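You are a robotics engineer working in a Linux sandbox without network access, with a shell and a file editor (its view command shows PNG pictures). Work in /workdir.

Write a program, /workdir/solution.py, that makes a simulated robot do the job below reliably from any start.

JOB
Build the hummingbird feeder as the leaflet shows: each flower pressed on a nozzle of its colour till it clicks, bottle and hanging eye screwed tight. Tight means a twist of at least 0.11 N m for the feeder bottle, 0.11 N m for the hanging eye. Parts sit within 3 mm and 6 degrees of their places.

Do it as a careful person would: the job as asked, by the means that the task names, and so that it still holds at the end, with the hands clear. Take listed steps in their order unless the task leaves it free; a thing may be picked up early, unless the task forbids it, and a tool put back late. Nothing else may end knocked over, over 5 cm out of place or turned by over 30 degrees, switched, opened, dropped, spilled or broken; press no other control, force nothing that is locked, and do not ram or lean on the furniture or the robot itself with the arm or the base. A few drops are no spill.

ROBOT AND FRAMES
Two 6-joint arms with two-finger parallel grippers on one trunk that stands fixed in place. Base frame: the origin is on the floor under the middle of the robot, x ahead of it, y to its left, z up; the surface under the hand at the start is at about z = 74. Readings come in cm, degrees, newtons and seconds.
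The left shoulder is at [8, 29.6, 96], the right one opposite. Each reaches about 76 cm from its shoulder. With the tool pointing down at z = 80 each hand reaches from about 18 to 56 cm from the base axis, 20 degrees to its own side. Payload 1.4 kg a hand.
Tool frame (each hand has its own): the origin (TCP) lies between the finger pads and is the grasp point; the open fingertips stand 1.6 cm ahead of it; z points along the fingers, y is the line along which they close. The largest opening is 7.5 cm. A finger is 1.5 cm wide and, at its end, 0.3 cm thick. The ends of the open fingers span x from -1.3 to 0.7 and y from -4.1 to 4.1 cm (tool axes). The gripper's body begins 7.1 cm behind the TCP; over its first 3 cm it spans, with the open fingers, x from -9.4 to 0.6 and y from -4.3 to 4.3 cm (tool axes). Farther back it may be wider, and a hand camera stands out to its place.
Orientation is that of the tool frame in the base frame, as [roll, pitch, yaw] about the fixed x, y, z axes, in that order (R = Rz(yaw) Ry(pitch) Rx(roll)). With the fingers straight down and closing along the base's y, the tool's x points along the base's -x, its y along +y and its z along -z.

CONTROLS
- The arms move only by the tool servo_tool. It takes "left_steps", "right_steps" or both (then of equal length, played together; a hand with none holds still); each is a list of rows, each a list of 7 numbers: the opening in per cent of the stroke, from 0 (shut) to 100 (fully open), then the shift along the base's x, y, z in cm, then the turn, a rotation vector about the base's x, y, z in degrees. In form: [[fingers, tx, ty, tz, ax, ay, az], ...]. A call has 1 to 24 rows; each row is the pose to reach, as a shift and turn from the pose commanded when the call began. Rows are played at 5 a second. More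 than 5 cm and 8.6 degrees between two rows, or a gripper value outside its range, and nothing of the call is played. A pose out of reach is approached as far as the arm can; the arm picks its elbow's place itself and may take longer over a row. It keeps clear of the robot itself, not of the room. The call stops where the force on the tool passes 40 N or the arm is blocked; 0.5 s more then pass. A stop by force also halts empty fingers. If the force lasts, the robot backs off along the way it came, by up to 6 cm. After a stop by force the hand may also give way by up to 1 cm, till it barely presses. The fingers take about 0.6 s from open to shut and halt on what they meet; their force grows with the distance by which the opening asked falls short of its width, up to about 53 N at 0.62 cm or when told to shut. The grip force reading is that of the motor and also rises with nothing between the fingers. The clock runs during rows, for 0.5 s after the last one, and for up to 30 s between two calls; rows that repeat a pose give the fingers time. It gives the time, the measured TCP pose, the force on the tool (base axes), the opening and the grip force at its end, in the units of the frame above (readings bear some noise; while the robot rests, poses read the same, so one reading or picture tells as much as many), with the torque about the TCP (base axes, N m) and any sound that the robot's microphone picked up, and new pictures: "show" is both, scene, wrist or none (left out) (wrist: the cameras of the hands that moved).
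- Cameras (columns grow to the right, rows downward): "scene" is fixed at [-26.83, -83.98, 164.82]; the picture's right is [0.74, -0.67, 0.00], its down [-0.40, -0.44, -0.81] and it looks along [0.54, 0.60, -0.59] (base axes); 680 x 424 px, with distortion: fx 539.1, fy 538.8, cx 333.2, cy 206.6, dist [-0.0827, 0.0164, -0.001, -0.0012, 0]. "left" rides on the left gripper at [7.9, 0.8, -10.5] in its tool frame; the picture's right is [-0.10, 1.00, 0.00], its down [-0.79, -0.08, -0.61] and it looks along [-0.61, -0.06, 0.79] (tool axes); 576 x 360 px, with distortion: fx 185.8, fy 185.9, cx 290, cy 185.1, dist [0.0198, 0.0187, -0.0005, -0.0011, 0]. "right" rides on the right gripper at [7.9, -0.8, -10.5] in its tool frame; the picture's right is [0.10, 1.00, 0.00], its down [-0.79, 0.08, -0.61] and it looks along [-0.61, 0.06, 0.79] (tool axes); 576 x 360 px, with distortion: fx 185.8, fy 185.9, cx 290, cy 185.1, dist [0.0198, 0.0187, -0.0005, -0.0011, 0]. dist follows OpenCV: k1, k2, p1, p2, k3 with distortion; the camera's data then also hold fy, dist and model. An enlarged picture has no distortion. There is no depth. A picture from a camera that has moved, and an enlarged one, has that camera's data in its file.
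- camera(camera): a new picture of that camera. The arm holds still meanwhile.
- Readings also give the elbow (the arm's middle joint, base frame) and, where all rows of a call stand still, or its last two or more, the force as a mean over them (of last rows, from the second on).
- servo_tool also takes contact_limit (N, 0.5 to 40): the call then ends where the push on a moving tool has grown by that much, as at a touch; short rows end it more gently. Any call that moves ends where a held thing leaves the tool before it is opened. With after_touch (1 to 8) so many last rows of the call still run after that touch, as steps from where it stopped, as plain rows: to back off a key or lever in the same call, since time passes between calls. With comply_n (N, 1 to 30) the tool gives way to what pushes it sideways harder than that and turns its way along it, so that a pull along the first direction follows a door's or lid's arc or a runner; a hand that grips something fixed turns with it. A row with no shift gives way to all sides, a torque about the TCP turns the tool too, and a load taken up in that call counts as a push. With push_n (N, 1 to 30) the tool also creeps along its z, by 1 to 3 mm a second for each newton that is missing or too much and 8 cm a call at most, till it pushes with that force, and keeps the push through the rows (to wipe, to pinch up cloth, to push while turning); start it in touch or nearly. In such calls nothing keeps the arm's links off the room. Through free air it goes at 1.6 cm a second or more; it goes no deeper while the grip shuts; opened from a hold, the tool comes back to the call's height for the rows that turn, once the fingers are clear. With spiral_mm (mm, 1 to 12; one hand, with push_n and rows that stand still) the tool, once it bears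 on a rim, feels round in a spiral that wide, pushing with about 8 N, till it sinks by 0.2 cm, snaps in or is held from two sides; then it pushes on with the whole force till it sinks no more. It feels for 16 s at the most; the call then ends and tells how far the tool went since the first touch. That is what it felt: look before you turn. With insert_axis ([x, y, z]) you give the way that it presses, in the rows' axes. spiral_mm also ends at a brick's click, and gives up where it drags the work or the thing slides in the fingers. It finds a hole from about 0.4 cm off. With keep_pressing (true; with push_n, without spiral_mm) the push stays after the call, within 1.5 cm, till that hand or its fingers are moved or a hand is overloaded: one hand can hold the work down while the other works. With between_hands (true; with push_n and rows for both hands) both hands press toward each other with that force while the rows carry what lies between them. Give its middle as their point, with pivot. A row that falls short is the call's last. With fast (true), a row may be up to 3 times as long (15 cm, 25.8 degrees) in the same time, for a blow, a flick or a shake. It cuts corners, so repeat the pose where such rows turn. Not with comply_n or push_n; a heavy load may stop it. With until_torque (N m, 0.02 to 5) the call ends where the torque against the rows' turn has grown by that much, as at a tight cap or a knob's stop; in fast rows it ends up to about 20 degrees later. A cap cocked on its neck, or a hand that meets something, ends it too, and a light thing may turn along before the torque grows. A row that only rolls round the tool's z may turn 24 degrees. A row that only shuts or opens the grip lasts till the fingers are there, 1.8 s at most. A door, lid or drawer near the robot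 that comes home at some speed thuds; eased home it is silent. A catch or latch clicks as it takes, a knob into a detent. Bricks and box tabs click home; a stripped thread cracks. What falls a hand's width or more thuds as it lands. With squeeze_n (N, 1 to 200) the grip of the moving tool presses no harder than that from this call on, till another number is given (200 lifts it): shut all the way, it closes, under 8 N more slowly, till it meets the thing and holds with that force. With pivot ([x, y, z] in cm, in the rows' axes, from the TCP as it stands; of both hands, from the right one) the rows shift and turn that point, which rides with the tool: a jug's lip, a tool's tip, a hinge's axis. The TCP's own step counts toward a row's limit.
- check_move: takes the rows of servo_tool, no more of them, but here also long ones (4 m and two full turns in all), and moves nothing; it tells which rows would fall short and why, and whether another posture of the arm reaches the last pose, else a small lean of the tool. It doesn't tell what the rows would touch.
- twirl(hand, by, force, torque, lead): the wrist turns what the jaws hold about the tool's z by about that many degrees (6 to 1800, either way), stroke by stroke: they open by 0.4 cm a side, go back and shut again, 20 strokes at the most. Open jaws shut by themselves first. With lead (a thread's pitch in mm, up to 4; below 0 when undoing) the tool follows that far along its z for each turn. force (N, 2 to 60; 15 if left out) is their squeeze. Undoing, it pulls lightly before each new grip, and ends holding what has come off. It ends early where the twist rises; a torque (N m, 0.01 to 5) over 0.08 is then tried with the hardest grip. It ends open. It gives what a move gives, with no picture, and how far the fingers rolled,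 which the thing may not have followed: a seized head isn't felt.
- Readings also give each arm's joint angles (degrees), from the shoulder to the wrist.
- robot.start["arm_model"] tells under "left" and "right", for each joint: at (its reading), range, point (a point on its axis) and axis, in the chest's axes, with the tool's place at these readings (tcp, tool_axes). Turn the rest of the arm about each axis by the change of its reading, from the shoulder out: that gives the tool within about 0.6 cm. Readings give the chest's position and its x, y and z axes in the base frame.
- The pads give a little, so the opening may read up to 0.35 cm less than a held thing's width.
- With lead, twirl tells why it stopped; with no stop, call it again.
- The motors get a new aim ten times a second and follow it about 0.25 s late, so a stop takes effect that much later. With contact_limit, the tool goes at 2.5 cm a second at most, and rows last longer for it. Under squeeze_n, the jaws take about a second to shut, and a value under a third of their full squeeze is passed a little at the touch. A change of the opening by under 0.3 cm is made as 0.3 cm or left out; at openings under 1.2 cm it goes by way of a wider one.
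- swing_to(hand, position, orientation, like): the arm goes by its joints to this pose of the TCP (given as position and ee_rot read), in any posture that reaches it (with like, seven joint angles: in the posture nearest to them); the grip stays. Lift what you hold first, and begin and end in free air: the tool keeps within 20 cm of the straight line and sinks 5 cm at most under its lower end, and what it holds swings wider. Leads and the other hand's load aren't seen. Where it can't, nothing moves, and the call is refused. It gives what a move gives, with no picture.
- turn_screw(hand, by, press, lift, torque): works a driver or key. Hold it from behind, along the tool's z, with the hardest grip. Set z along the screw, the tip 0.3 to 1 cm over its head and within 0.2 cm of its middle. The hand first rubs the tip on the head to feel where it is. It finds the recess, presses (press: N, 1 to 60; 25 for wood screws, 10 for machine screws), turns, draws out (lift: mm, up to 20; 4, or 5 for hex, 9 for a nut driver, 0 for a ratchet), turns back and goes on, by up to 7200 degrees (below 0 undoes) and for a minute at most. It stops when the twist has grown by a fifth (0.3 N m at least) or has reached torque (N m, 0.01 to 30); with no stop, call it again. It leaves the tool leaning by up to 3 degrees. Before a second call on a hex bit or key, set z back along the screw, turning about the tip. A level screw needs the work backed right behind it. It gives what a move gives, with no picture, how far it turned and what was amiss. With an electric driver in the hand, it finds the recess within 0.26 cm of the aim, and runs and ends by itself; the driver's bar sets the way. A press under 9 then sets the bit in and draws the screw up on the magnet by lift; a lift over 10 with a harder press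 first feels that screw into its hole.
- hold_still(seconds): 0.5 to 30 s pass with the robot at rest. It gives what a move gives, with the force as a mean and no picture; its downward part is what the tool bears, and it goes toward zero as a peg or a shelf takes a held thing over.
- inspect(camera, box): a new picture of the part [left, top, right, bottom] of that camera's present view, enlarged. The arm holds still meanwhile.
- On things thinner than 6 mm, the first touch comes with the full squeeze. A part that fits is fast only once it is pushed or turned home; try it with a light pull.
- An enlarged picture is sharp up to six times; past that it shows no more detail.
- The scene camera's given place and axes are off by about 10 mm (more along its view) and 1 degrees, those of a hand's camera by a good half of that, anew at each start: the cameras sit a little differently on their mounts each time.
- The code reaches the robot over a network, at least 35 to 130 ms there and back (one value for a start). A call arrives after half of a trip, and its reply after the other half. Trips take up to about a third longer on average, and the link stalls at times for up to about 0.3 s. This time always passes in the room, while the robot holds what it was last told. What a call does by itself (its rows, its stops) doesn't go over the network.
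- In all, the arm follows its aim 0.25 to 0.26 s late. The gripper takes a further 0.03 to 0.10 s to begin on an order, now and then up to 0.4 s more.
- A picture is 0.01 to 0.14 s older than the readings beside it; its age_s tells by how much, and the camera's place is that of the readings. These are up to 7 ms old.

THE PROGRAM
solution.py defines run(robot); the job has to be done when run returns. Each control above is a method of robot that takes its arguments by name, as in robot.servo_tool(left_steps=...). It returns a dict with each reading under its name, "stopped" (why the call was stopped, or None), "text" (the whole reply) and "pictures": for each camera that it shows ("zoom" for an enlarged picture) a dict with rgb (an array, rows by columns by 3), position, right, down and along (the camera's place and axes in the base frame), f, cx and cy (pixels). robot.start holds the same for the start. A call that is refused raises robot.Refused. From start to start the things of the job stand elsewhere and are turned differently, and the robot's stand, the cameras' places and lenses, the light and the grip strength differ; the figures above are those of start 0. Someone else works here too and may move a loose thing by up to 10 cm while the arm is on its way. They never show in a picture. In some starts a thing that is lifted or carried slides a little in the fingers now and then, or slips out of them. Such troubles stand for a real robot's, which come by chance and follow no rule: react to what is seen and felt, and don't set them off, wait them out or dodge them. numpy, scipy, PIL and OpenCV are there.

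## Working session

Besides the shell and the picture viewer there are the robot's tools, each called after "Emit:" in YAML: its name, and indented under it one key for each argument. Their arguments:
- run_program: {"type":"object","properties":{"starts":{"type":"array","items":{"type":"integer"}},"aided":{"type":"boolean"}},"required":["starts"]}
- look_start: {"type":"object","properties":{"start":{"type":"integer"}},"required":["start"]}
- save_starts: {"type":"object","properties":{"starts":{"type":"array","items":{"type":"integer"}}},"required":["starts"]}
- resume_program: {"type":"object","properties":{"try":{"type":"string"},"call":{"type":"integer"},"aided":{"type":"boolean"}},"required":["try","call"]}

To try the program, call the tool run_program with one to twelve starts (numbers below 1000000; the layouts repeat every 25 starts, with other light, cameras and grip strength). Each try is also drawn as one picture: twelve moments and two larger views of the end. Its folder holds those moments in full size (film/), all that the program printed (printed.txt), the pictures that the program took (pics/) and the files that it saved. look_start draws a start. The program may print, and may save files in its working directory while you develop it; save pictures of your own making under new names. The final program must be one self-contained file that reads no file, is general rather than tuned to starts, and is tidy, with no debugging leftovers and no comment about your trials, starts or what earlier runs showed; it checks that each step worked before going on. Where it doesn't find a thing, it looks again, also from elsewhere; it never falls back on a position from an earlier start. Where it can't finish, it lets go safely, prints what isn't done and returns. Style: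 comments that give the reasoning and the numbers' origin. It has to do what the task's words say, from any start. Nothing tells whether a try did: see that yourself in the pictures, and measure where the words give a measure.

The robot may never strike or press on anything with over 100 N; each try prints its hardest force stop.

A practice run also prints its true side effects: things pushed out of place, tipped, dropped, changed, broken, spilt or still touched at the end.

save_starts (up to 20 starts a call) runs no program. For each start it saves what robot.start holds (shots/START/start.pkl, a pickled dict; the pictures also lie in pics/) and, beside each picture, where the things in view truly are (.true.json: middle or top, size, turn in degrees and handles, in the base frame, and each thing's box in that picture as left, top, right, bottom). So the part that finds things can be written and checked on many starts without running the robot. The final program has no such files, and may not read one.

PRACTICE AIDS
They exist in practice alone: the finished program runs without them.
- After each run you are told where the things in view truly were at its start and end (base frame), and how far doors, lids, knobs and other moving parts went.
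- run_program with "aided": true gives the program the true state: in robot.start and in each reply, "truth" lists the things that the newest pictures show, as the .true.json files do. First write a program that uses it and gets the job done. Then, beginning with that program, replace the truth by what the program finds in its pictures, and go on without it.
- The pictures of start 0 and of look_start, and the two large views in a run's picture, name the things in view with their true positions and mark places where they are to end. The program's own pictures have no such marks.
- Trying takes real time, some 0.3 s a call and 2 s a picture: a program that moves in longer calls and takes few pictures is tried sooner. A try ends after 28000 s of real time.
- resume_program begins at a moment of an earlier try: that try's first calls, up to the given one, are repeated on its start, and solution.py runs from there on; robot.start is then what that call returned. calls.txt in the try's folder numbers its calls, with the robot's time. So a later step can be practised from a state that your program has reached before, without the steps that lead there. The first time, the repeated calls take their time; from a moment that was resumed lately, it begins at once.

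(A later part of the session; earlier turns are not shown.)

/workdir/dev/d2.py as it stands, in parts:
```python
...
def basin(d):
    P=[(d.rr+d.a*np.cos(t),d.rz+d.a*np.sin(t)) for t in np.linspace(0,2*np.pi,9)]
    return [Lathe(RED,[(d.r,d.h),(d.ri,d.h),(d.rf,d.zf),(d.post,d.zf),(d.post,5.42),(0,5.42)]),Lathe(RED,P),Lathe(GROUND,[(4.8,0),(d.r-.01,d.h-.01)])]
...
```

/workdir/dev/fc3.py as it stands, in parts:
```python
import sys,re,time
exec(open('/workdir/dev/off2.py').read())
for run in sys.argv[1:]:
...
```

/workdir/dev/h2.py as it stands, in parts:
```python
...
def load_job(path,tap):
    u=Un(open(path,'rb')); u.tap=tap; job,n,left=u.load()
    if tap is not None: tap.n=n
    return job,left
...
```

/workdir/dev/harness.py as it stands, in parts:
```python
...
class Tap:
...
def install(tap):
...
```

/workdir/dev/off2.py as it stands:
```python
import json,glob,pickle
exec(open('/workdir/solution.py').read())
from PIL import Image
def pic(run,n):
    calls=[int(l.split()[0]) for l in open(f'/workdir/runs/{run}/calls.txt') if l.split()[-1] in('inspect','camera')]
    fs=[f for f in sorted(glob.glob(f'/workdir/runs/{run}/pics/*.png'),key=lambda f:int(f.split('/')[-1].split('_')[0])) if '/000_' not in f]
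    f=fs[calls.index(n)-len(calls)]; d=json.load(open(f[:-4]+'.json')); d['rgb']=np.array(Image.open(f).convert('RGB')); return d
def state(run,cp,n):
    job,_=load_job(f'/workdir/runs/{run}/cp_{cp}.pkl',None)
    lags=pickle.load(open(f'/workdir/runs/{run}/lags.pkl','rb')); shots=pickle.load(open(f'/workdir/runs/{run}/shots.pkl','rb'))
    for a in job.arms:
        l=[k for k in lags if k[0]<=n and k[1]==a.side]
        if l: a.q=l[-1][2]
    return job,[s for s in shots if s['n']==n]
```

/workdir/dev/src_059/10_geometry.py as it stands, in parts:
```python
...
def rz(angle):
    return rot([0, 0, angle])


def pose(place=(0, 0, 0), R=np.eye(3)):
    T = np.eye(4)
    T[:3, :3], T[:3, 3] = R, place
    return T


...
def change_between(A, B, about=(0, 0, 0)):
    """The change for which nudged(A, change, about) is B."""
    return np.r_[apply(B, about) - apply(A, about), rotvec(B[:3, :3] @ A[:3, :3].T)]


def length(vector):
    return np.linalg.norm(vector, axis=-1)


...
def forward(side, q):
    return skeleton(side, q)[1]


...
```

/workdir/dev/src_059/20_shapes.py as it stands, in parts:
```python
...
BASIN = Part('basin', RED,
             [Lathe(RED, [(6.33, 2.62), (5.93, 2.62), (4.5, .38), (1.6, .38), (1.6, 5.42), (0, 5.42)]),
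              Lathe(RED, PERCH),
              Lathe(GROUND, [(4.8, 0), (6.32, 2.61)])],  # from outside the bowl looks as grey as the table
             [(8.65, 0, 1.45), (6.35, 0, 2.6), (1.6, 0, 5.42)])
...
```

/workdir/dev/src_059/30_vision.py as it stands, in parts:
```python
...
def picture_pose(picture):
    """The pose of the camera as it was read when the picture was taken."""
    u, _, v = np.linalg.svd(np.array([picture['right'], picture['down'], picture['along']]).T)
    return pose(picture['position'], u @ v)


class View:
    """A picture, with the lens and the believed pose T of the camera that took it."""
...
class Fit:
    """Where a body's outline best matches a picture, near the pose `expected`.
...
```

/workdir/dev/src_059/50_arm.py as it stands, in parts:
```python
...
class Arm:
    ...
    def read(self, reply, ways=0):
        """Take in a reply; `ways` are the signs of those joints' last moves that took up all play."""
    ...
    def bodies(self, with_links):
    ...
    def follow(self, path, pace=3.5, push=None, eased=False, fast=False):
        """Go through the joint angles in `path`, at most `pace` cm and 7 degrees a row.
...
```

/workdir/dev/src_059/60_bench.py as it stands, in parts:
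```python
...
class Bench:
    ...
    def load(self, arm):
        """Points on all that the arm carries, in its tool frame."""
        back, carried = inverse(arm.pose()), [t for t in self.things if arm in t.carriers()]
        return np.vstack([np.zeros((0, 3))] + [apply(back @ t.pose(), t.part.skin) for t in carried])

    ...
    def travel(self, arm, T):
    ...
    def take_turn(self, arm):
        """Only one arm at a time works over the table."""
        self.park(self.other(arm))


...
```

```bash
cd /workdir; cat runs/059_start512/pics/059_right.json; python3 - <<'E'
exec(open('/workdir/dev/off2.py').read())
import collections
def picsof(run):
    calls=[int(l.split()[0]) for l in open(f'/workdir/runs/{run}/calls.txt') if l.split()[-1] in('inspect','camera')]
    fs=[f for f in sorted(glob.glob(f'/workdir/runs/{run}/pics/*.json'),key=lambda f:int(f.split('/')[-1].split('_')[0])) if '/000_' not in f]
    return dict(zip(calls[::-1],fs[::-1]))
rows=[]
for s in range(512,524):
    run=f'059_start{s}'
    L=pickle.load(open(f'runs/{run}/lags.pkl','rb'))
    job,_=load_job(f'/workdir/runs/{run}/cp_finding_the_parts.pkl',None)
    P=picsof(run)
    for n,f in sorted(P.items()):
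        d=json.load(open(f))
        if d['position'][2]>150: continue
        C=picture_pose(d)
        best=None
        for a in job.arms:
            l=[k for k in L if k[0]<=n and k[1]==a.side]
            if not l: continue
            e=change_between(forward(a.side,l[-1][2])@a.camera.T,C)
            if best is None or length(e[:3])<length(best[0][:3]): best=(e,l[-1],a.side)
        rows.append((s,n,n-best[1][0],best[1][2][2],length(best[0][:3]),length(best[0][3:]),best[1][-1]))
        if length(best[0][:3])>0.25: print(s,n,'since',n-best[1][0],best[2],'elbow %.0f'%best[1][2][2],best[0],best[1][-1],d.get('age_s'))
R=np.array([r[:6] for r in rows])
print(len(R),np.percentile(R[:,4],[50,75,90,99]),np.percentile(R[:,5],[50,75,90,99]))
for lo,hi in((0,40),(40,50),(50,60),(60,80),(80,100),(100,180)):
    m=(R[:,3]>=lo)&(R[:,3]<hi); print(lo,hi,m.sum(),np.percentile(R[m,4],[50,90,99]) if m.any() else '')
E
```

```text
{"position": [27.91, -34.91, 88.67], "right": [-0.0537, 0.998, -0.032], "down": [0.7236, 0.061, 0.6876], "along": [0.6882, 0.0138, -0.7254], "f": 185.8, "cx": 290.0, "cy": 185.1, "fy": 185.9, "dist": [0.0198, 0.0187, -0.0005, -0.0011, 0], "model": "radial", "age_s": 0.043}512 3 since 1 right elbow 100 [  6.75 -39.69  32.42  87.27 -27.45 -20.9 ] travel 0.056
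512 4 since 2 right elbow 100 [  6.75 -39.69  32.42  87.27 -27.45 -20.9 ] travel 0.087
512 5 since 3 right elbow 100 [  6.75 -39.69  32.42  87.27 -27.45 -20.9 ] travel 0.108
512 6 since 4 right elbow 100 [  6.75 -39.69  32.42  87.27 -27.45 -20.9 ] travel 0.07
512 7 since 5 right elbow 100 [  6.75 -39.69  32.42  87.27 -27.45 -20.9 ] travel 0.107
512 8 since 6 right elbow 100 [  6.75 -39.69  32.42  87.27 -27.45 -20.9 ] travel 0.069
512 57 since 1 right elbow 29 [-0.22  0.06 -0.38 -0.37  0.86  0.06] travel 0.033
512 58 since 2 right elbow 29 [-0.46 -0.08 -0.56 -0.84  1.74  0.08] travel 0.026
512 59 since 3 right elbow 29 [-0.44 -0.07 -0.53 -0.8   1.65  0.08] travel 0.026
512 62 since 2 right elbow 54 [ 0.14  0.2   0.92  0.82 -1.4   0.01] travel 0.026
512 63 since 3 right elbow 54 [ 0.2   0.22  0.84  0.91 -1.58 -0.01] travel 0.033
512 64 since 4 right elbow 54 [ 0.22  0.23  0.85  0.94 -1.64 -0.01] travel 0.034
512 65 since 5 right elbow 54 [-37.72 -75.15  47.6  106.11 112.61 -77.35] travel 0.067
512 66 since 6 right elbow 54 [-37.72 -75.15  47.6  106.11 112.61 -77.35] travel 0.098
512 76 since 5 right elbow 66 [-34.32 -77.44  47.41 114.78  96.63 -68.76] travel 0.088
512 77 since 6 right elbow 66 [-34.32 -77.44  47.41 114.78  96.63 -68.76] travel 0.086
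512 124 since 14 right elbow 97 [  8.5  -38.37  32.34  92.95 -28.99 -22.65] travel 0.12
512 131 since 21 right elbow 97 [  8.5  -38.37  32.34  92.95 -28.99 -22.65] travel 0.108
512 135 since 25 right elbow 97 [  8.5  -38.37  32.34  92.95 -28.99 -22.65] travel 0.111
512 143 since 33 right elbow 97 [  8.5  -38.37  32.34  92.95 -28.99 -22.65] travel 0.104
512 145 since 35 right elbow 97 [  8.5  -38.37  32.34  92.95 -28.99 -22.65] travel 0.058
512 160 since 3 right elbow 93 [ -19.86  -73.01   49.51   79.47   95.9  -110.7 ] travel 0.119
512 165 since 3 right elbow 92 [ -19.81  -73.34   50.34   79.37   95.68 -111.71] settle 0.117
512 172 since 2 right elbow 90 [ -19.83  -73.51   48.79   78.9    95.76 -112.39] slide 0.075
512 187 since 13 right elbow 95 [  8.75 -38.06  31.97  92.99 -29.46 -22.86] travel 0.065
512 193 since 19 right elbow 95 [  8.75 -38.06  31.97  92.99 -29.46 -22.86] travel 0.065
512 198 since 24 right elbow 95 [  8.75 -38.06  31.97  92.99 -29.46 -22.86] travel 0.099
512 205 since 31 right elbow 95 [  8.75 -38.06  31.97  92.99 -29.46 -22.86] travel 0.091
512 240 since 66 right elbow 95 [  8.75 -38.06  31.97  92.99 -29.46 -22.86] travel 0.098
512 245 since 71 right elbow 95 [  8.75 -38.06  31.97  92.99 -29.46 -22.86] travel 0.099
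512 251 since 77 right elbow 95 [  8.75 -38.06  31.97  92.99 -29.46 -22.86] travel 0.104
512 257 since 83 right elbow 95 [  8.75 -38.06  31.97  92.99 -29.46 -22.86] travel 0.101
512 264 since 90 right elbow 95 [  8.75 -38.06  31.97  92.99 -29.46 -22.86] travel 0.077
512 277 since 103 right elbow 95 [  8.75 -38.06  31.97  92.99 -29.46 -22.86] travel 0.084
512 284 since 110 right elbow 95 [  8.75 -38.06  31.97  92.99 -29.46 -22.86] travel 0.116
512 290 since 116 right elbow 95 [  8.75 -38.06  31.97  92.99 -29.46 -22.86] travel 0.079
512 297 since 123 right elbow 95 [  8.75 -38.06  31.97  92.99 -29.46 -22.86] travel 0.068
512 311 since 137 right elbow 95 [  8.75 -38.06  31.97  92.99 -29.46 -22.86] travel 0.069
512 315 since 141 right elbow 95 [  8.75 -38.06  31.97  92.99 -29.46 -22.86] travel 0.092
512 322 since 148 right elbow 95 [  8.75 -38.06  31.97  92.99 -29.46 -22.86] travel 0.119
512 357 since 183 right elbow 95 [  8.75 -38.06  31.97  92.99 -29.46 -22.86] travel 0.062
512 361 since 187 right elbow 95 [  8.75 -38.06  31.97  92.99 -29.46 -22.86] travel 0.079
512 367 since 193 right elbow 95 [  8.75 -38.06  31.97  92.99 -29.46 -22.86] travel 0.08
512 400 since 3 right elbow 81 [ -17.13  -73.48   39.46   66.     99.4  -126.93] travel 0.081
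512 404 since 3 right elbow 79 [ -17.33  -73.73   39.59   64.81   98.56 -127.82] settle 0.061
512 408 since 3 right elbow 79 [ -17.4   -73.72   39.74   63.83   98.44 -127.84] settle 0.078
512 413 since 2 right elbow 77 [ -17.5   -74.03   39.25   64.28   98.54 -127.87] slide 0.119
512 419 since 2 right elbow 71 [ -17.75  -74.34   36.8    64.23   98.54 -128.1 ] slide 0.106
512 421 since 4 right elbow 71 [ -17.75  -74.34   36.8    64.23   98.54 -128.1 ] slide 0.115
512 499 since 2 right elbow 106 [-14.94 -86.72  37.3   88.12   7.5  -46.54] slide 0.065
512 501 since 4 right elbow 106 [-14.94 -86.72  37.3   88.12   7.5  -46.54] slide 0.116
512 503 since 1 right elbow 37 [ 0.08 -0.27 -0.06  0.21  0.13 -0.18] travel 0.033
512 511 since 1 right elbow 59 [-0.07 -0.24 -0.07  0.13 -0.02 -0.14] settle 0.042
512 522 since 3 right elbow 81 [-23.24 -76.78  28.67   8.61 -90.31  79.15] travel 0.06
512 526 since 3 right elbow 87 [-23.13 -76.89  31.27   8.6  -89.84  79.22] settle 0.109
512 530 since 3 right elbow 88 [-23.   -76.82  31.11   8.59 -89.95  78.81] settle 0.068
512 538 since 2 right elbow 92 [-22.52 -76.93  32.74   7.42 -89.44  78.84] slide 0.079
512 540 since 4 right elbow 92 [-22.52 -76.93  32.74   7.42 -89.44  78.84] slide 0.063
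512 554 since 3 right elbow 74 [ -14.17  -74.15   32.72   71.52  107.9  -117.17] travel 0.089
512 558 since 3 right elbow 77 [ -14.18  -74.14   33.69   71.27  108.32 -117.15] settle 0.121
512 567 since 2 right elbow 78 [ -14.09  -74.2    34.12   72.06  108.31 -117.51] slide 0.066
512 569 since 4 right elbow 78 [ -14.09  -74.2    34.12   72.06  108.31 -117.51] slide 0.104
512 584 since 3 right elbow 152 [ -19.11  -67.37   47.62  -55.15 -156.17   10.57] travel 0.098
512 591 since 3 right elbow 155 [ -18.74  -67.36   48.95  -55.42 -156.38   10.17] settle 0.116
512 596 since 3 right elbow 155 [ -18.62  -67.45   48.95  -55.78 -156.48   10.08] settle 0.07
512 601 since 2 right elbow 155 [ -19.39  -67.41   49.87  -53.1  -158.1    10.21] slide 0.114
512 608 since 2 right elbow 147 [ -20.41  -63.14   47.52  -50.66 -159.68   11.  ] slide 0.103
512 610 since 4 right elbow 147 [ -20.41  -63.14   47.52  -50.66 -159.68   11.  ] slide 0.117
512 725 since 2 right elbow 92 [-13.51 -85.57  30.29  92.7    8.8  -46.65] slide 0.064
512 727 since 4 right elbow 92 [-13.51 -85.57  30.29  92.7    8.8  -46.65] slide 0.118
512 729 since 1 right elbow 96 [  8.92 -38.21  32.19  92.33 -28.65 -22.93] travel 0.106
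512 730 since 2 right elbow 96 [  8.92 -38.21  32.19  92.33 -28.65 -22.93] travel 0.066
513 3 since 1 right elbow 100 [ -6.49 -25.    28.4   84.93 -37.44 -30.54] travel 0.089
513 4 since 2 right elbow 100 [ -6.49 -25.    28.4   84.93 -37.44 -30.54] travel 0.073
513 5 since 3 right elbow 100 [ -6.49 -25.    28.4   84.93 -37.44 -30.54] travel 0.077
513 6 since 4 right elbow 100 [ -6.49 -25.    28.4   84.93 -37.44 -30.54] travel 0.076
513 7 since 5 right elbow 100 [ -6.49 -25.    28.4   84.93 -37.44 -30.54] travel 0.073
513 8 since 6 right elbow 100 [ -6.49 -25.    28.4   84.93 -37.44 -30.54] travel 0.095
513 40 since 4 right elbow 47 [ -43.11  -56.59   43.53   86.54   81.86 -123.05] travel 0.085
513 74 since 13 right elbow 98 [ -6.39 -25.7   26.99  82.29 -33.68 -31.37] travel 0.087
513 79 since 18 right elbow 98 [ -6.39 -25.7   26.99  82.29 -33.68 -31.37] travel 0.089
513 84 since 23 right elbow 98 [ -6.39 -25.7   26.99  82.29 -33.68 -31.37] travel 0.089
513 92 since 31 right elbow 98 [ -6.39 -25.7   26.99  82.29 -33.68 -31.37] travel 0.097
513 94 since 33 right elbow 98 [ -6.39 -25.7   26.99  82.29 -33.68 -31.37] travel 0.096
513 108 since 47 right elbow 98 [ -6.39 -25.7   26.99  82.29 -33.68 -31.37] travel 0.087
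513 114 since 53 right elbow 98 [ -6.39 -25.7   26.99  82.29 -33.68 -31.37] travel 0.084
513 118 since 57 right elbow 98 [ -6.39 -25.7   26.99  82.29 -33.68 -31.37] travel 0.1
513 125 since 64 right elbow 98 [ -6.39 -25.7   26.99  82.29 -33.68 -31.37] travel 0.084
513 140 since 79 right elbow 98 [ -6.39 -25.7   26.99  82.29 -33.68 -31.37] travel 0.071
513 147 since 86 right elbow 98 [ -6.39 -25.7   26.99  82.29 -33.68 -31.37] travel 0.098
513 151 since 90 right elbow 98 [ -6.39 -25.7   26.99  82.29 -33.68 -31.37] travel 0.083
513 157 since 96 right elbow 98 [ -6.39 -25.7   26.99  82.29 -33.68 -31.37] travel 0.084
513 164 since 103 right elbow 98 [ -6.39 -25.7   26.99  82.29 -33.68 -31.37] travel 0.089
513 177 since 116 right elbow 98 [ -6.39 -25.7   26.99  82.29 -33.68 -31.37] travel 0.096
513 182 since 121 right elbow 98 [ -6.39 -25.7   26.99  82.29 -33.68 -31.37] travel 0.069
513 189 since 128 right elbow 98 [ -6.39 -25.7   26.99  82.29 -33.68 -31.37] travel 0.094
513 202 since 141 right elbow 98 [ -6.39 -25.7   26.99  82.29 -33.68 -31.37] travel 0.081
513 207 since 146 right elbow 98 [ -6.39 -25.7   26.99  82.29 -33.68 -31.37] travel 0.086
513 213 since 152 right elbow 98 [ -6.39 -25.7   26.99  82.29 -33.68 -31.37] travel 0.095
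513 227 since 166 right elbow 98 [ -6.39 -25.7   26.99  82.29 -33.68 -31.37] travel 0.07
513 233 since 172 right elbow 98 [ -6.39 -25.7   26.99  82.29 -33.68 -31.37] travel 0.1
513 239 since 178 right elbow 98 [ -6.39 -25.7   26.99  82.29 -33.68 -31.37] travel 0.068
513 275 since 214 right elbow 98 [ -6.39 -25.7   26.99  82.29 -33.68 -31.37] travel 0.088
513 279 since 218 right elbow 98 [ -6.39 -25.7   26.99  82.29 -33.68 -31.37] travel 0.1
513 285 since 224 right elbow 98 [ -6.39 -25.7   26.99  82.29 -33.68 -31.37] travel 0.076
513 346 since 32 right elbow 98 [ -6.43 -25.88  26.8   81.82 -33.27 -31.6 ] travel 0.09
513 351 since 37 right elbow 98 [ -6.43 -25.88  26.8   81.82 -33.27 -31.6 ] travel 0.086
513 356 since 42 right elbow 98 [ -6.43 -25.88  26.8   81.82 -33.27 -31.6 ] travel 0.081
513 361 since 47 right elbow 98 [ -6.43 -25.88  26.8   81.82 -33.27 -31.6 ] travel 0.086
513 367 since 53 right elbow 98 [ -6.43 -25.88  26.8   81.82 -33.27 -31.6 ] travel 0.097
513 369 since 55 right elbow 98 [ -6.43 -25.88  26.8   81.82 -33.27 -31.6 ] travel 0.075
513 447 since 2 right elbow 104 [-29.25 -69.25  34.73  94.49 -11.13 -60.53] slide 0.094
513 449 since 4 right elbow 104 [-29.25 -69.25  34.73  94.49 -11.13 -60.53] slide 0.1
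513 462 since 3 right elbow 94 [-31.46 -67.58  25.63  83.12 -17.53 -54.  ] travel 0.098
513 467 since 3 right elbow 101 [-31.27 -67.9   28.5   82.46 -17.68 -54.74] settle 0.097
513 475 since 2 right elbow 104 [-31.19 -67.73  30.11  82.63 -17.6  -54.87] slide 0.091
513 477 since 4 right elbow 104 [-31.19 -67.73  30.11  82.63 -17.6  -54.87] slide 0.094
513 490 since 3 right elbow 88 [ -27.56  -54.16   29.52  -85.76 -101.97  117.75] travel 0.083
513 495 since 3 right elbow 90 [ -27.3   -54.38   30.51  -85.44 -101.3   118.18] settle 0.086
513 502 since 2 right elbow 90 [ -27.4   -54.33   30.48  -84.03 -100.5   118.73] slide 0.069
513 504 since 4 right elbow 90 [ -27.4   -54.33   30.48  -84.03 -100.5   118.73] slide 0.077
513 520 since 3 right elbow 111 [-30.33 -66.65  27.86  19.9  -30.32  71.75] travel 0.094
513 525 since 3 right elbow 112 [-29.95 -66.94  29.14  19.68 -29.29  72.29] settle 0.073
513 529 since 3 right elbow 112 [-29.82 -67.04  29.15  19.77 -29.08  71.92] settle 0.075
513 534 since 2 right elbow 116 [-29.16 -66.3   29.76  19.46 -28.3   71.2 ] slide 0.092
513 540 since 2 right elbow 107 [-28.19 -67.84  26.67  19.36 -28.31  71.89] slide 0.095
513 542 since 4 right elbow 107 [-28.19 -67.84  26.67  19.36 -28.31  71.89] slide 0.077
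513 645 since 2 right elbow 88 [-29.93 -68.81  27.08  95.05 -13.2  -58.63] slide 0.072
513 647 since 4 right elbow 88 [-29.93 -68.81  27.08  95.05 -13.2  -58.63] slide 0.077
513 649 since 1 right elbow 97 [ -6.34 -25.76  26.63  83.33 -33.85 -31.25] travel 0.09
513 650 since 2 right elbow 97 [ -6.34 -25.76  26.63  83.33 -33.85 -31.25] travel 0.097
514 3 since 2 left elbow 100 [ 30.63  28.55  39.72 -83.2  -11.05   4.91] travel 0.042
514 4 since 3 left elbow 100 [ 30.63  28.55  39.72 -83.2  -11.05   4.91] travel 0.053
514 5 since 4 left elbow 100 [ 30.63  28.55  39.72 -83.2  -11.05   4.91] travel 0.051
514 6 since 5 left elbow 100 [ 30.63  28.55  39.72 -83.2  -11.05   4.91] travel 0.046
514 7 since 6 left elbow 100 [ 30.63  28.55  39.72 -83.2  -11.05   4.91] travel 0.032
514 8 since 7 left elbow 100 [ 30.63  28.55  39.72 -83.2  -11.05   4.91] travel 0.034
514 72 since 3 left elbow 58 [ 10.93  78.92  55.78 -54.42  86.33  99.75] travel 0.044
514 77 since 3 left elbow 57 [ 10.88  79.36  56.57 -53.83  86.52  99.54] settle 0.037
514 82 since 3 left elbow 56 [ 10.93  79.44  56.42 -53.68  86.63  99.54] settle 0.05
514 90 since 2 left elbow 56 [ 11.07  79.54  56.55 -53.52  86.4   99.44] slide 0.032
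514 92 since 4 left elbow 56 [ 11.07  79.54  56.55 -53.52  86.4   99.44] slide 0.054
514 106 since 3 left elbow 78 [ 10.49  72.1   56.86 -34.14 108.68 119.49] travel 0.046
514 111 since 3 left elbow 77 [ 10.43  72.46  57.85 -33.7  107.33 120.76] settle 0.039
514 116 since 3 left elbow 76 [ 10.44  72.44  57.68 -32.78 106.74 121.56] slide 0.041
514 122 since 3 left elbow 76 [ 10.24  72.43  57.64 -32.95 106.62 121.42] settle 0.05
514 126 since 3 left elbow 75 [ 10.24  72.55  57.68 -33.1  106.95 121.51] settle 0.042
514 131 since 3 left elbow 75 [ 10.31  72.67  57.24 -32.87 107.25 121.3 ] slide 0.028
514 135 since 3 left elbow 76 [ 10.31  72.43  57.48 -33.34 106.74 121.32] settle 0.034
514 140 since 3 left elbow 75 [ 10.24  72.48  57.4  -32.81 107.03 121.79] slide 0.03
514 145 since 3 left elbow 74 [ 10.23  72.66  57.49 -33.19 106.37 121.78] settle 0.049
514 149 since 3 left elbow 74 [ 10.27  72.8   57.73 -32.72 106.3  121.94] settle 0.055
514 155 since 2 left elbow 71 [ 10.39  72.91  55.77 -32.39 105.68 122.49] slide 0.051
514 168 since 3 left elbow 62 [  5.91  86.54  56.02 -74.09  43.5   55.94] travel 0.045
514 172 since 3 left elbow 64 [  6.19  86.58  56.65 -73.16  44.14  55.79] settle 0.047
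514 176 since 3 left elbow 63 [  6.22  86.74  56.67 -72.93  43.67  55.87] settle 0.052
514 183 since 2 left elbow 63 [  6.62  86.39  55.57 -74.02  43.57  57.06] slide 0.031
514 196 since 3 left elbow 65 [  9.11  78.26  58.31 -26.76 129.99 116.44] travel 0.027
514 202 since 3 left elbow 66 [  9.55  78.43  59.43 -27.85 129.41 116.37] settle 0.029
514 208 since 2 left elbow 65 [  9.78  78.13  57.72 -27.38 128.67 118.03] slide 0.041
514 222 since 3 left elbow 77 [  9.05  78.65  60.07 -51.4  121.27  94.44] travel 0.045
514 226 since 3 left elbow 78 [  9.25  78.63  61.1  -51.39 121.32  94.23] settle 0.047
514 233 since 2 left elbow 78 [  9.99  78.01  59.51 -51.76 119.14  96.66] slide 0.028
514 239 since 3 left elbow 26 [-0.13  0.15 -0.25  0.31  0.55  0.19] travel 0.037
514 245 since 4 left elbow 94 [ 31.71  26.71  39.04 -87.38 -13.65   0.68] travel 0.048
514 286 since 3 left elbow 75 [   2.2    70.1    57.07    7.71 -117.2  -124.41] travel 0.043
514 291 since 3 left elbow 76 [   2.18   70.2    58.09    8.18 -117.04 -123.66] settle 0.038
514 298 since 2 left elbow 74 [   2.45   70.24   56.55    7.57 -116.53 -125.  ] slide 0.024
514 304 since 5 left elbow 62 [-15.59  74.27  63.3  -99.51 111.57  48.28] travel 0.045
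514 305 since 6 left elbow 62 [-15.59  74.27  63.3  -99.51 111.57  48.28] travel 0.054
514 307 since 1 left elbow 33 [-0.15 -0.19 -0.08  0.04  0.13 -0.15] travel 0.025
514 309 since 1 left elbow 42 [-0.18 -0.21 -0.17  0.2   0.33 -0.16] travel 0.022
514 325 since 1 left elbow 49 [-0.15 -0.21  0.06  0.01  0.   -0.1 ] slide 0.041
514 349 since 3 left elbow 70 [ 11.6   75.27  57.18 -20.12 120.86 130.22] travel 0.044
514 355 since 3 left elbow 72 [ 11.57  75.29  58.17 -21.14 121.02 130.78] settle 0.039
514 360 since 3 left elbow 70 [ 11.56  75.44  58.1  -20.58 120.33 131.01] settle 0.044
514 366 since 2 left elbow 68 [ 11.59  75.43  56.35 -19.96 119.36 132.17] slide 0.046
514 406 since 38 left elbow 94 [ 31.84  26.94  38.91 -86.98 -13.93   1.08] travel 0.037
514 410 since 42 left elbow 94 [ 31.84  26.94  38.91 -86.98 -13.93   1.08] travel 0.051
514 415 since 47 left elbow 94 [ 31.84  26.94  38.91 -86.98 -13.93   1.08] travel 0.033
514 420 since 52 left elbow 94 [ 31.84  26.94  38.91 -86.98 -13.93   1.08] travel 0.024
514 426 since 58 left elbow 94 [ 31.84  26.94  38.91 -86.98 -13.93   1.08] travel 0.038
514 428 since 60 left elbow 94 [ 31.84  26.94  38.91 -86.98 -13.93   1.08] travel 0.045
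514 510 since 142 left elbow 94 [ 31.84  26.94  38.91 -86.98 -13.93   1.08] travel 0.032
514 512 since 144 left elbow 94 [ 31.84  26.94  38.91 -86.98 -13.93   1.08] travel 0.028
514 528 since 160 left elbow 94 [ 31.84  26.94  38.91 -86.98 -13.93   1.08] travel 0.055
514 533 since 165 left elbow 94 [ 31.84  26.94  38.91 -86.98 -13.93   1.08] travel 0.048
514 541 since 173 left elbow 94 [ 31.84  26.94  38.91 -86.98 -13.93   1.08] travel 0.052
514 543 since 175 left elbow 94 [ 31.84  26.94  38.91 -86.98 -13.93   1.08] travel 0.055
514 556 since 188 left elbow 94 [ 31.84  26.94  38.91 -86.98 -13.93   1.08] travel 0.048
514 562 since 194 left elbow 94 [ 31.84  26.94  38.91 -86.98 -13.93   1.08] travel 0.045
514 569 since 201 left elbow 94 [ 31.84  26.94  38.91 -86.98 -13.93   1.08] travel 0.036
514 571 since 203 left elbow 94 [ 31.84  26.94  38.91 -86.98 -13.93   1.08] travel 0.045
514 586 since 218 left elbow 94 [ 31.84  26.94  38.91 -86.98 -13.93   1.08] travel 0.035
514 591 since 223 left elbow 94 [ 31.84  26.94  38.91 -86.98 -13.93   1.08] travel 0.042
514 596 since 228 left elbow 94 [ 31.84  26.94  38.91 -86.98 -13.93   1.08] travel 0.03
514 602 since 234 left elbow 94 [ 31.84  26.94  38.91 -86.98 -13.93   1.08] travel 0.043
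514 604 since 236 left elbow 94 [ 31.84  26.94  38.91 -86.98 -13.93   1.08] travel 0.028
514 713 since 345 left elbow 94 [ 31.84  26.94  38.91 -86.98 -13.93   1.08] travel 0.032
514 715 since 347 left elbow 94 [ 31.84  26.94  38.91 -86.98 -13.93   1.08] travel 0.047
514 717 since 349 left elbow 94 [ 31.84  26.94  38.91 -86.98 -13.93   1.08] travel 0.037
514 718 since 350 left elbow 94 [ 31.84  26.94  38.91 -86.98 -13.93   1.08] travel 0.036
516 347 since 1 right elbow 107 [-0.14  0.13  0.19 -0.06 -0.04  0.2 ] travel 0.112
516 348 since 2 right elbow 107 [-0.14  0.13  0.18 -0.06 -0.03  0.2 ] travel 0.114
518 508 since 1 right elbow 40 [ 0.04  0.27 -0.05 -0.08  0.09  0.13] travel 0.121
520 132 since 1 left elbow 58 [-0.25 -0.12 -0.05  0.06  0.   -0.21] travel 0.028
520 133 since 2 left elbow 58 [-0.25 -0.11 -0.07  0.1   0.02 -0.21] travel 0.028
523 3 since 1 right elbow 99 [ 28.85 -30.09  30.06  88.89 -14.13  -7.62] travel 0.025
523 4 since 2 right elbow 99 [ 28.85 -30.09  30.06  88.89 -14.13  -7.62] travel 0.041
523 5 since 3 right elbow 99 [ 28.85 -30.09  30.06  88.89 -14.13  -7.62] travel 0.05
523 6 since 4 right elbow 99 [ 28.85 -30.09  30.06  88.89 -14.13  -7.62] travel 0.02
523 7 since 5 right elbow 99 [ 28.85 -30.09  30.06  88.89 -14.13  -7.62] travel 0.037
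523 8 since 6 right elbow 99 [ 28.85 -30.09  30.06  88.89 -14.13  -7.62] travel 0.033
523 76 since 20 right elbow 97 [ 28.71 -29.87  29.37  88.76 -15.55  -5.27] travel 0.044
523 83 since 27 right elbow 97 [ 28.71 -29.87  29.37  88.76 -15.55  -5.27] travel 0.026
523 90 since 34 right elbow 97 [ 28.71 -29.87  29.37  88.76 -15.55  -5.27] travel 0.051
523 92 since 36 right elbow 97 [ 28.71 -29.87  29.37  88.76 -15.55  -5.27] travel 0.027
523 109 since 53 right elbow 97 [ 28.71 -29.87  29.37  88.76 -15.55  -5.27] travel 0.021
523 114 since 58 right elbow 97 [ 28.71 -29.87  29.37  88.76 -15.55  -5.27] travel 0.033
523 121 since 65 right elbow 97 [ 28.71 -29.87  29.37  88.76 -15.55  -5.27] travel 0.032
523 157 since 101 right elbow 97 [ 28.71 -29.87  29.37  88.76 -15.55  -5.27] travel 0.051
523 161 since 105 right elbow 97 [ 28.71 -29.87  29.37  88.76 -15.55  -5.27] travel 0.024
523 167 since 111 right elbow 97 [ 28.71 -29.87  29.37  88.76 -15.55  -5.27] travel 0.026
523 204 since 148 right elbow 97 [ 28.71 -29.87  29.37  88.76 -15.55  -5.27] travel 0.026
523 211 since 155 right elbow 97 [ 28.71 -29.87  29.37  88.76 -15.55  -5.27] travel 0.044
523 216 since 160 right elbow 97 [ 28.71 -29.87  29.37  88.76 -15.55  -5.27] travel 0.036
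523 220 since 164 right elbow 97 [ 28.71 -29.87  29.37  88.76 -15.55  -5.27] travel 0.029
523 226 since 170 right elbow 97 [ 28.71 -29.87  29.37  88.76 -15.55  -5.27] travel 0.031
523 240 since 184 right elbow 97 [ 28.71 -29.87  29.37  88.76 -15.55  -5.27] travel 0.027
523 247 since 191 right elbow 97 [ 28.71 -29.87  29.37  88.76 -15.55  -5.27] travel 0.042
523 252 since 196 right elbow 97 [ 28.71 -29.87  29.37  88.76 -15.55  -5.27] travel 0.047
523 259 since 203 right elbow 97 [ 28.71 -29.87  29.37  88.76 -15.55  -5.27] travel 0.029
523 265 since 209 right elbow 97 [ 28.71 -29.87  29.37  88.76 -15.55  -5.27] travel 0.024
523 286 since 230 right elbow 97 [ 28.71 -29.87  29.37  88.76 -15.55  -5.27] travel 0.026
523 290 since 234 right elbow 97 [ 28.71 -29.87  29.37  88.76 -15.55  -5.27] travel 0.035
523 295 since 239 right elbow 97 [ 28.71 -29.87  29.37  88.76 -15.55  -5.27] travel 0.044
523 302 since 246 right elbow 97 [ 28.71 -29.87  29.37  88.76 -15.55  -5.27] travel 0.042
523 307 since 251 right elbow 97 [ 28.71 -29.87  29.37  88.76 -15.55  -5.27] travel 0.03
523 313 since 257 right elbow 97 [ 28.71 -29.87  29.37  88.76 -15.55  -5.27] travel 0.029
523 327 since 271 right elbow 97 [ 28.71 -29.87  29.37  88.76 -15.55  -5.27] travel 0.048
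523 332 since 276 right elbow 97 [ 28.71 -29.87  29.37  88.76 -15.55  -5.27] travel 0.023
523 337 since 281 right elbow 97 [ 28.71 -29.87  29.37  88.76 -15.55  -5.27] travel 0.032
523 343 since 287 right elbow 97 [ 28.71 -29.87  29.37  88.76 -15.55  -5.27] travel 0.027
523 348 since 292 right elbow 97 [ 28.71 -29.87  29.37  88.76 -15.55  -5.27] travel 0.042
523 355 since 299 right elbow 97 [ 28.71 -29.87  29.37  88.76 -15.55  -5.27] travel 0.026
523 360 since 304 right elbow 97 [ 28.71 -29.87  29.37  88.76 -15.55  -5.27] travel 0.041
523 366 since 310 right elbow 97 [ 28.71 -29.87  29.37  88.76 -15.55  -5.27] travel 0.05
523 371 since 315 right elbow 97 [ 28.71 -29.87  29.37  88.76 -15.55  -5.27] travel 0.038
523 376 since 320 right elbow 97 [ 28.71 -29.87  29.37  88.76 -15.55  -5.27] travel 0.044
523 381 since 325 right elbow 97 [ 28.71 -29.87  29.37  88.76 -15.55  -5.27] travel 0.049
523 385 since 329 right elbow 97 [ 28.71 -29.87  29.37  88.76 -15.55  -5.27] travel 0.045
523 390 since 334 right elbow 97 [ 28.71 -29.87  29.37  88.76 -15.55  -5.27] travel 0.043
523 396 since 340 right elbow 97 [ 28.71 -29.87  29.37  88.76 -15.55  -5.27] travel 0.035
523 403 since 347 right elbow 97 [ 28.71 -29.87  29.37  88.76 -15.55  -5.27] travel 0.029
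523 464 since 34 right elbow 97 [ 28.89 -30.07  29.22  88.47 -14.82  -4.32] travel 0.03
523 470 since 40 right elbow 97 [ 28.89 -30.07  29.22  88.47 -14.82  -4.32] travel 0.048
523 475 since 45 right elbow 97 [ 28.89 -30.07  29.22  88.47 -14.82  -4.32] travel 0.037
523 481 since 51 right elbow 97 [ 28.89 -30.07  29.22  88.47 -14.82  -4.32] travel 0.022
523 483 since 53 right elbow 97 [ 28.89 -30.07  29.22  88.47 -14.82  -4.32] travel 0.041
523 566 since 2 right elbow 106 [  5.2  -75.13  36.6   89.16  11.46 -31.79] slide 0.022
523 568 since 4 right elbow 106 [  5.2  -75.13  36.6   89.16  11.46 -31.79] slide 0.032
523 585 since 16 right elbow 97 [ 29.35 -29.94  29.19  88.4  -14.97  -4.94] travel 0.019
523 590 since 21 right elbow 97 [ 29.35 -29.94  29.19  88.4  -14.97  -4.94] travel 0.041
523 597 since 28 right elbow 97 [ 29.35 -29.94  29.19  88.4  -14.97  -4.94] travel 0.05
523 605 since 36 right elbow 97 [ 29.35 -29.94  29.19  88.4  -14.97  -4.94] travel 0.047
523 607 since 38 right elbow 97 [ 29.35 -29.94  29.19  88.4  -14.97  -4.94] travel 0.044
523 627 since 3 right elbow 83 [  -0.73  -60.6    30.      4.81 -113.76  111.09] travel 0.023
523 631 since 3 right elbow 85 [  -0.7   -60.77   31.04    4.87 -112.86  112.07] settle 0.042
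523 639 since 2 right elbow 86 [  -0.4   -60.63   31.03    4.13 -113.05  112.05] slide 0.05
523 641 since 4 right elbow 86 [  -0.4   -60.63   31.03    4.13 -113.05  112.05] slide 0.02
523 656 since 3 right elbow 153 [ 10.83 -58.69  44.27  87.27 151.93 -35.23] travel 0.038
523 662 since 3 right elbow 156 [ 11.21 -58.64  45.86  87.04 151.08 -36.42] settle 0.023
523 667 since 2 right elbow 157 [ 10.57 -58.01  46.61  83.99 152.16 -35.57] slide 0.048
523 673 since 2 right elbow 153 [ 12.67 -57.06  43.61  86.82 151.23 -35.88] slide 0.05
523 675 since 4 right elbow 153 [ 12.67 -57.06  43.61  86.82 151.23 -35.88] slide 0.033
523 777 since 2 right elbow 89 [  5.13 -74.89  29.03  90.12  10.5  -34.46] slide 0.039
523 779 since 4 right elbow 89 [  5.13 -74.89  29.03  90.12  10.5  -34.46] slide 0.052
523 781 since 1 right elbow 96 [ 28.86 -29.83  29.14  87.66 -15.03  -4.99] travel 0.041
523 782 since 2 right elbow 96 [ 28.86 -29.83  29.14  87.66 -15.03  -4.99] travel 0.034
2381 [ 0.11  0.15 37.82 95.58] [  0.18   0.23  88.1  173.78]
0 40 16 [0.16 0.57 0.72]
40 50 93 [0.14 0.19 6.98]
50 60 354 [ 0.12  0.18 97.63]
60 80 786 [ 0.11  0.17 98.83]
80 100 622 [ 0.13 51.39 86.5 ]
100 180 510 [ 0.11  0.18 84.6 ]
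```

```bash
cd /workdir; cat dev/h2.py | cut -c1-260; sed -n 1,40p dev/r38.py | cut -c1-200
```

```text
# ---- whole-job harness
import io
class Pk(pickle.Pickler):
    def persistent_id(s,o):
        if isinstance(o,Tap): return ('tap',)
        if isinstance(o,Part): return ('g',next(k for k,v in globals().items() if v is o))
        if isinstance(o,type) and globals().get(o.__name__) is o and o.__name__!='Rotation': return ('g',o.__name__)
        if isinstance(o,np.ndarray):
            if o is STANDING: return ('g','STANDING')
            if o.ndim==3 and o.size>10000: return ('none',)
class Un(pickle.Unpickler):
    def persistent_load(s,p): return s.tap if p[0]=='tap' else None if p[0]=='none' else globals()[p[1]]
def save_job(job,tap,name,left):
    with open(f'cp_{name.replace(" ","_")}.pkl','wb') as f: Pk(f).dump((job,tap.n,left))
def load_job(path,tap):
    u=Un(open(path,'rb')); u.tap=tap; job,n,left=u.load()
    if tap is not None: tap.n=n
    return job,left
def truth_of(tap,thing):
    c=[t for t in tap.truth or [] if true_part(t) is thing.part]
    return min(c,key=lambda t:length(thing.middle-t['centre'])) if c else None
def rel_err(tap,a,b):
    ta,tb=truth_of(tap,a),truth_of(tap,b)
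    if not(ta and tb): return ''
    A,B=true_pose(ta),true_pose(tb)
    return f'err{(a.place-b.place)-(A[:3,3]-B[:3,3])} tilt{ta["tilt"]}'
def trace(cls,name,after=None):
    f=getattr(cls,name)
    def g(s,*a,**k):
        tap=s.robot; desc=' '.join(getattr(x,'name',None) or getattr(x,'side',None) or (f'{x.thing.name} slant{x.slant:.0f} tilt{angle_between(x.T[:3,2],-UP):.0f} at{x.T[:3,3].round().astype(int)}' if isinstance(x,Grasp) else '') for x in a)
        if after is None: print(f'  [{tap.n}] {name} {desc}')
        r=f(s,*a,**k)
        if after: print(f'  [{tap.n}] {name} {desc}',after(s,tap,r,*a))
        return r
    setattr(cls,name,g)
def instrument():
    for n in('pick','fetch','draw','pinch','recover','put_away','regrip'): trace(Assembly,n)
    trace(Assembly,'close_on',lambda s,tap,r,arm,g:f'gap {arm.gap}')
    trace(Assembly,'carry',lambda s,tap,r,arm,g:f'q{arm.q.round().astype(int)} tilt{angle_between(arm.pose()[:3,2],-UP):.0f} slid{s.beliefs.x[arm.held.own]}')
    trace(Assembly,'align',lambda s,tap,r,arm,goal,seat,*a:f'off{s.offset(arm,goal,seat)} '+rel_err(tap,arm.held,goal.host))
    for n in('slip_on','press_on','touch_on'): trace(Assembly,n,lambda s,tap,r,arm,goal,seat,aim:f'{r} off{s.offset(arm,goal,seat)} F{tap.last[arm.side+"_force"]} '+(rel_err(tap,arm.held,goal.host) if arm.held.part in THREADS else ''))
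    trace(Assembly,'tighten',lambda s,tap,r,*a:f'twist {r:.3f}')
    f0=Bench.turn_cover
    def tc(s,v):
        r=f0(s,v)
        if r: print('  cover turned',v.n)
        return r
    Bench.turn_cover=tc
    trace(Assembly,'height_of',lambda s,tap,r,arm,t:f'{r:.2f} '+rel_err(tap,t,t.parent))
    trace(Assembly,'shove',lambda s,tap,r,*a:f'{r} way{s.way_to_site()}')
    trace(Assembly,'tell_nozzles',lambda s,tap,r,*a:'')
    trace(Assembly,'set_down',lambda s,tap,r,*a:'')
    trace(Assembly,'stroke',lambda s,tap,r,arm,thing,host,push:f'push{push} {r} z{arm.place[2]:.2f} {s.turned[BOTTLE]}/{s.turned[EYE]}')
def whole(robot,resume=None,stop=None,hook=None):
    tap=Tap(robot); install(tap); instrument()
    if resume: job,left=load_job(resume,tap)
    else: job=Assembly(tap); left=len(job.steps())
    if resume and not hasattr(job,'strip'): job.strip=(-35,40); job.nozzles_told=True
    if hook: hook(job,tap)
    steps=job.steps()[-left:]
    while steps:
        name=steps[0][0]; print('STEP',name,'call',tap.n,'clock',tap.clock)
        if not job.attempt(*steps[0]): break
        steps.pop(0); save_job(job,tap,name,len(steps)); print('DONE',name,'call',tap.n)
        if name.startswith('find') and tap.truth: compare(job,tap)
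        if name==stop: break
    if not steps or name!=stop: job.clear_hands()
    if not steps: print('risen' if job.cover_risen() else 'seated')
    job.picture(job.scene,apply(job.basin.pose(),grid([-9,9],[-9,9],[0,25])))
    print('END left:',[s[0] for s in steps],'calls',tap.n,'clock',tap.clock)
def experiment(robot):
    tap=Tap(robot); install(tap); instrument()
    job,left=load_job('/workdir/runs/056_start38/cp_hanging_eye.pkl',tap)
    trace(Assembly,'risen_cover',lambda s,tap,r:(show_truth(tap,'cover','basin','flower'),r is not None))
    global TRIES
    TRIES=3
    print(job.attempt('cover still down',job.seat_cover))
    job.clear_hands()
    job.picture(job.scene,apply(job.basin.pose(),grid([-9,9],[-9,9],[0,25]))); show_truth(tap,'cover','basin','flower')
```

```bash
cd /workdir; grep -n "DONE finding" runs/059_start512/log.txt; cat > dev/s1.py <<'E'
def experiment(robot):
    tap=Tap(robot); install(tap); VERBOSE[0]=False
    job,left=load_job('/workdir/runs/059_start512/cp_finding_the_parts.pkl',tap)
    a=job.right; job.take_turn(a); a.opening=4.6
    Q={54:[27.27,58.68,38.87,57.06,.46,3.5],56:[27.4,67.87,28.76,53.97,.43,3.79],60:[27.4,50.77,53.63,39.3,.42,3.56],67:[27.4,60.9,44.11,47.94,1.03,3.98],71:[29.12,43.5,65.72,33.21,-7.29,-10.87]}
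    Q={k:np.array(v)-[0,2,0,-2,0,0] for k,v in Q.items()}
    job.travel(a,a.pose(q=Q[71]))
    def series(label):
        out=[]; P=[tap.camera(camera='right') for _ in range(6)]
        for r in P:
            p=r['pictures']['right']; v=View(p,a.camera)
            e=change_between(forward('right',a.q)@a.camera.T,picture_pose(p))
            f=Fit(v,BASIN.solids,BASIN.middle,job.basin.pose(),np.diag([1.5,1.5,1.5,2,2,.1])**2,job.bodies(a.camera,[job.basin]))
            f=Fit(v,BASIN.solids,BASIN.middle,f.T,np.diag([.5,.5,.5,.7,.7,.1])**2,job.bodies(a.camera,[job.basin]))
            d=change_between(job.basin.pose(),f.T,BASIN.middle); R=rz(a.q[0])
            out.append(f'[t{r.get("clock")} q{f.quality:.1f} r{(d[:3]@R)[0]:.1f} z{d[2]:.1f} p{(d[3:]@R)[1]:.1f} read{(e[3:]@R)[1]:.1f}]')
        print('SER',label,a.q[1:4].round(),' '.join(out))
    for style in ('plain','slow'):
        for k in (54,56,60,67,71):
            try:
                if style=='plain': a.follow([Q[k]])
                else:
                    n=int(np.abs(Q[k]-a.aim)[1:3].max()/3)+1
                    a.follow(list(np.linspace(a.aim,Q[k],n+1)[1:]),eased=True)
            except Trouble as t: print('SER',t)
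            series(f'{style} {k}')
E
dev/mk s1.py
```

```text
105:DONE finding the parts call 31
```

Emit:
resume_program:
  try: "059_start512"
  call: 31
  aided: true

```text
start 512: the program ran to its end; ended at 107 s after 73 calls; force stops 0; side effects: none; picture: runs/060_start512/film.png
truly, at the start (base frame, cm): feeder basin middle [57.8, -4.4, 76.7], turned 115.0 degrees; feeder cover middle [40.5, 23.6, 74.9], turned 76.0 degrees; rain hood middle [60.7, -26.9, 75.7], turned 105.0 degrees; ant cup middle [44.6, -20.4, 75.0], turned 18.0 degrees; yellow feeder flower middle [41.2, 37.7, 75.0], turned -88.0 degrees; white feeder flower middle [56.9, 14.0, 75.0], turned -174.0 degrees; yellow feeder flower middle [41.1, -2.9, 75.0], turned 178.0 degrees; white feeder flower middle [66.5, 22.4, 75.0], turned 130.0 degrees; yellow feeder flower middle [65.5, 42.8, 75.0], turned 81.0 degrees; white feeder flower middle [52.8, 33.5, 75.0], turned 5.0 degrees; feeder bottle middle [43.6, -49.7, 76.8], turned 135.0 degrees; hanging eye middle [45.9, -31.2, 74.9], turned 42.0 degrees
truly, at the end (base frame, cm): feeder basin middle [57.8, -4.4, 76.7], turned 115.0 degrees; feeder cover middle [40.5, 23.6, 74.9], turned 76.0 degrees; rain hood middle [60.7, -26.9, 75.7], turned 105.0 degrees; ant cup middle [44.6, -20.4, 75.0], turned 18.0 degrees; yellow feeder flower middle [41.2, 37.7, 75.0], turned -88.0 degrees; white feeder flower middle [56.9, 14.0, 75.0], turned -174.0 degrees; yellow feeder flower middle [41.1, -2.9, 75.0], turned 178.0 degrees; white feeder flower middle [66.5, 22.4, 75.0], turned 130.0 degrees; yellow feeder flower middle [65.5, 42.8, 75.0], turned 81.0 degrees; white feeder flower middle [52.8, 33.5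, 75.0], turned 5.0 degrees; feeder bottle middle [43.6, -49.7, 76.8], turned 135.0 degrees; hanging eye middle [45.9, -31.2, 74.9], turned 42.0 degrees; leaflet middle [86.5, -1.5, 87.3], turned -90.0 degrees; table football ball middle [66.6, -44.1, 76.3], turned 78.0 degrees; small wooden dish middle [66.8, -44.5, 75.4], turned -91.0 degrees
SER slow 71 [42. 66. 36.] [tNone q0.8 r-0.0 z-0.3 p0.2 read-0.0] [tNone q0.8 r-0.0 z-0.3 p0.3 read-0.0] [tNone q0.8 r-0.0 z-0.3 p0.3 read-0.0] [tNone q0.8 r-0.0 z-0.3 p0.3 read-0.0] [tNone q0.8 r-0.0 z-0.3 p0.3 read-0.0] [tNone q0.8 r-0.0 z-0.3 p0.2 read-0.0]
stat {'route': [2.0, 0.0], 'servo_tool': [13.0, 42.0], 'camera': [60.0, 55.0], 'fit': [120.0, 7.0]} real 105
```

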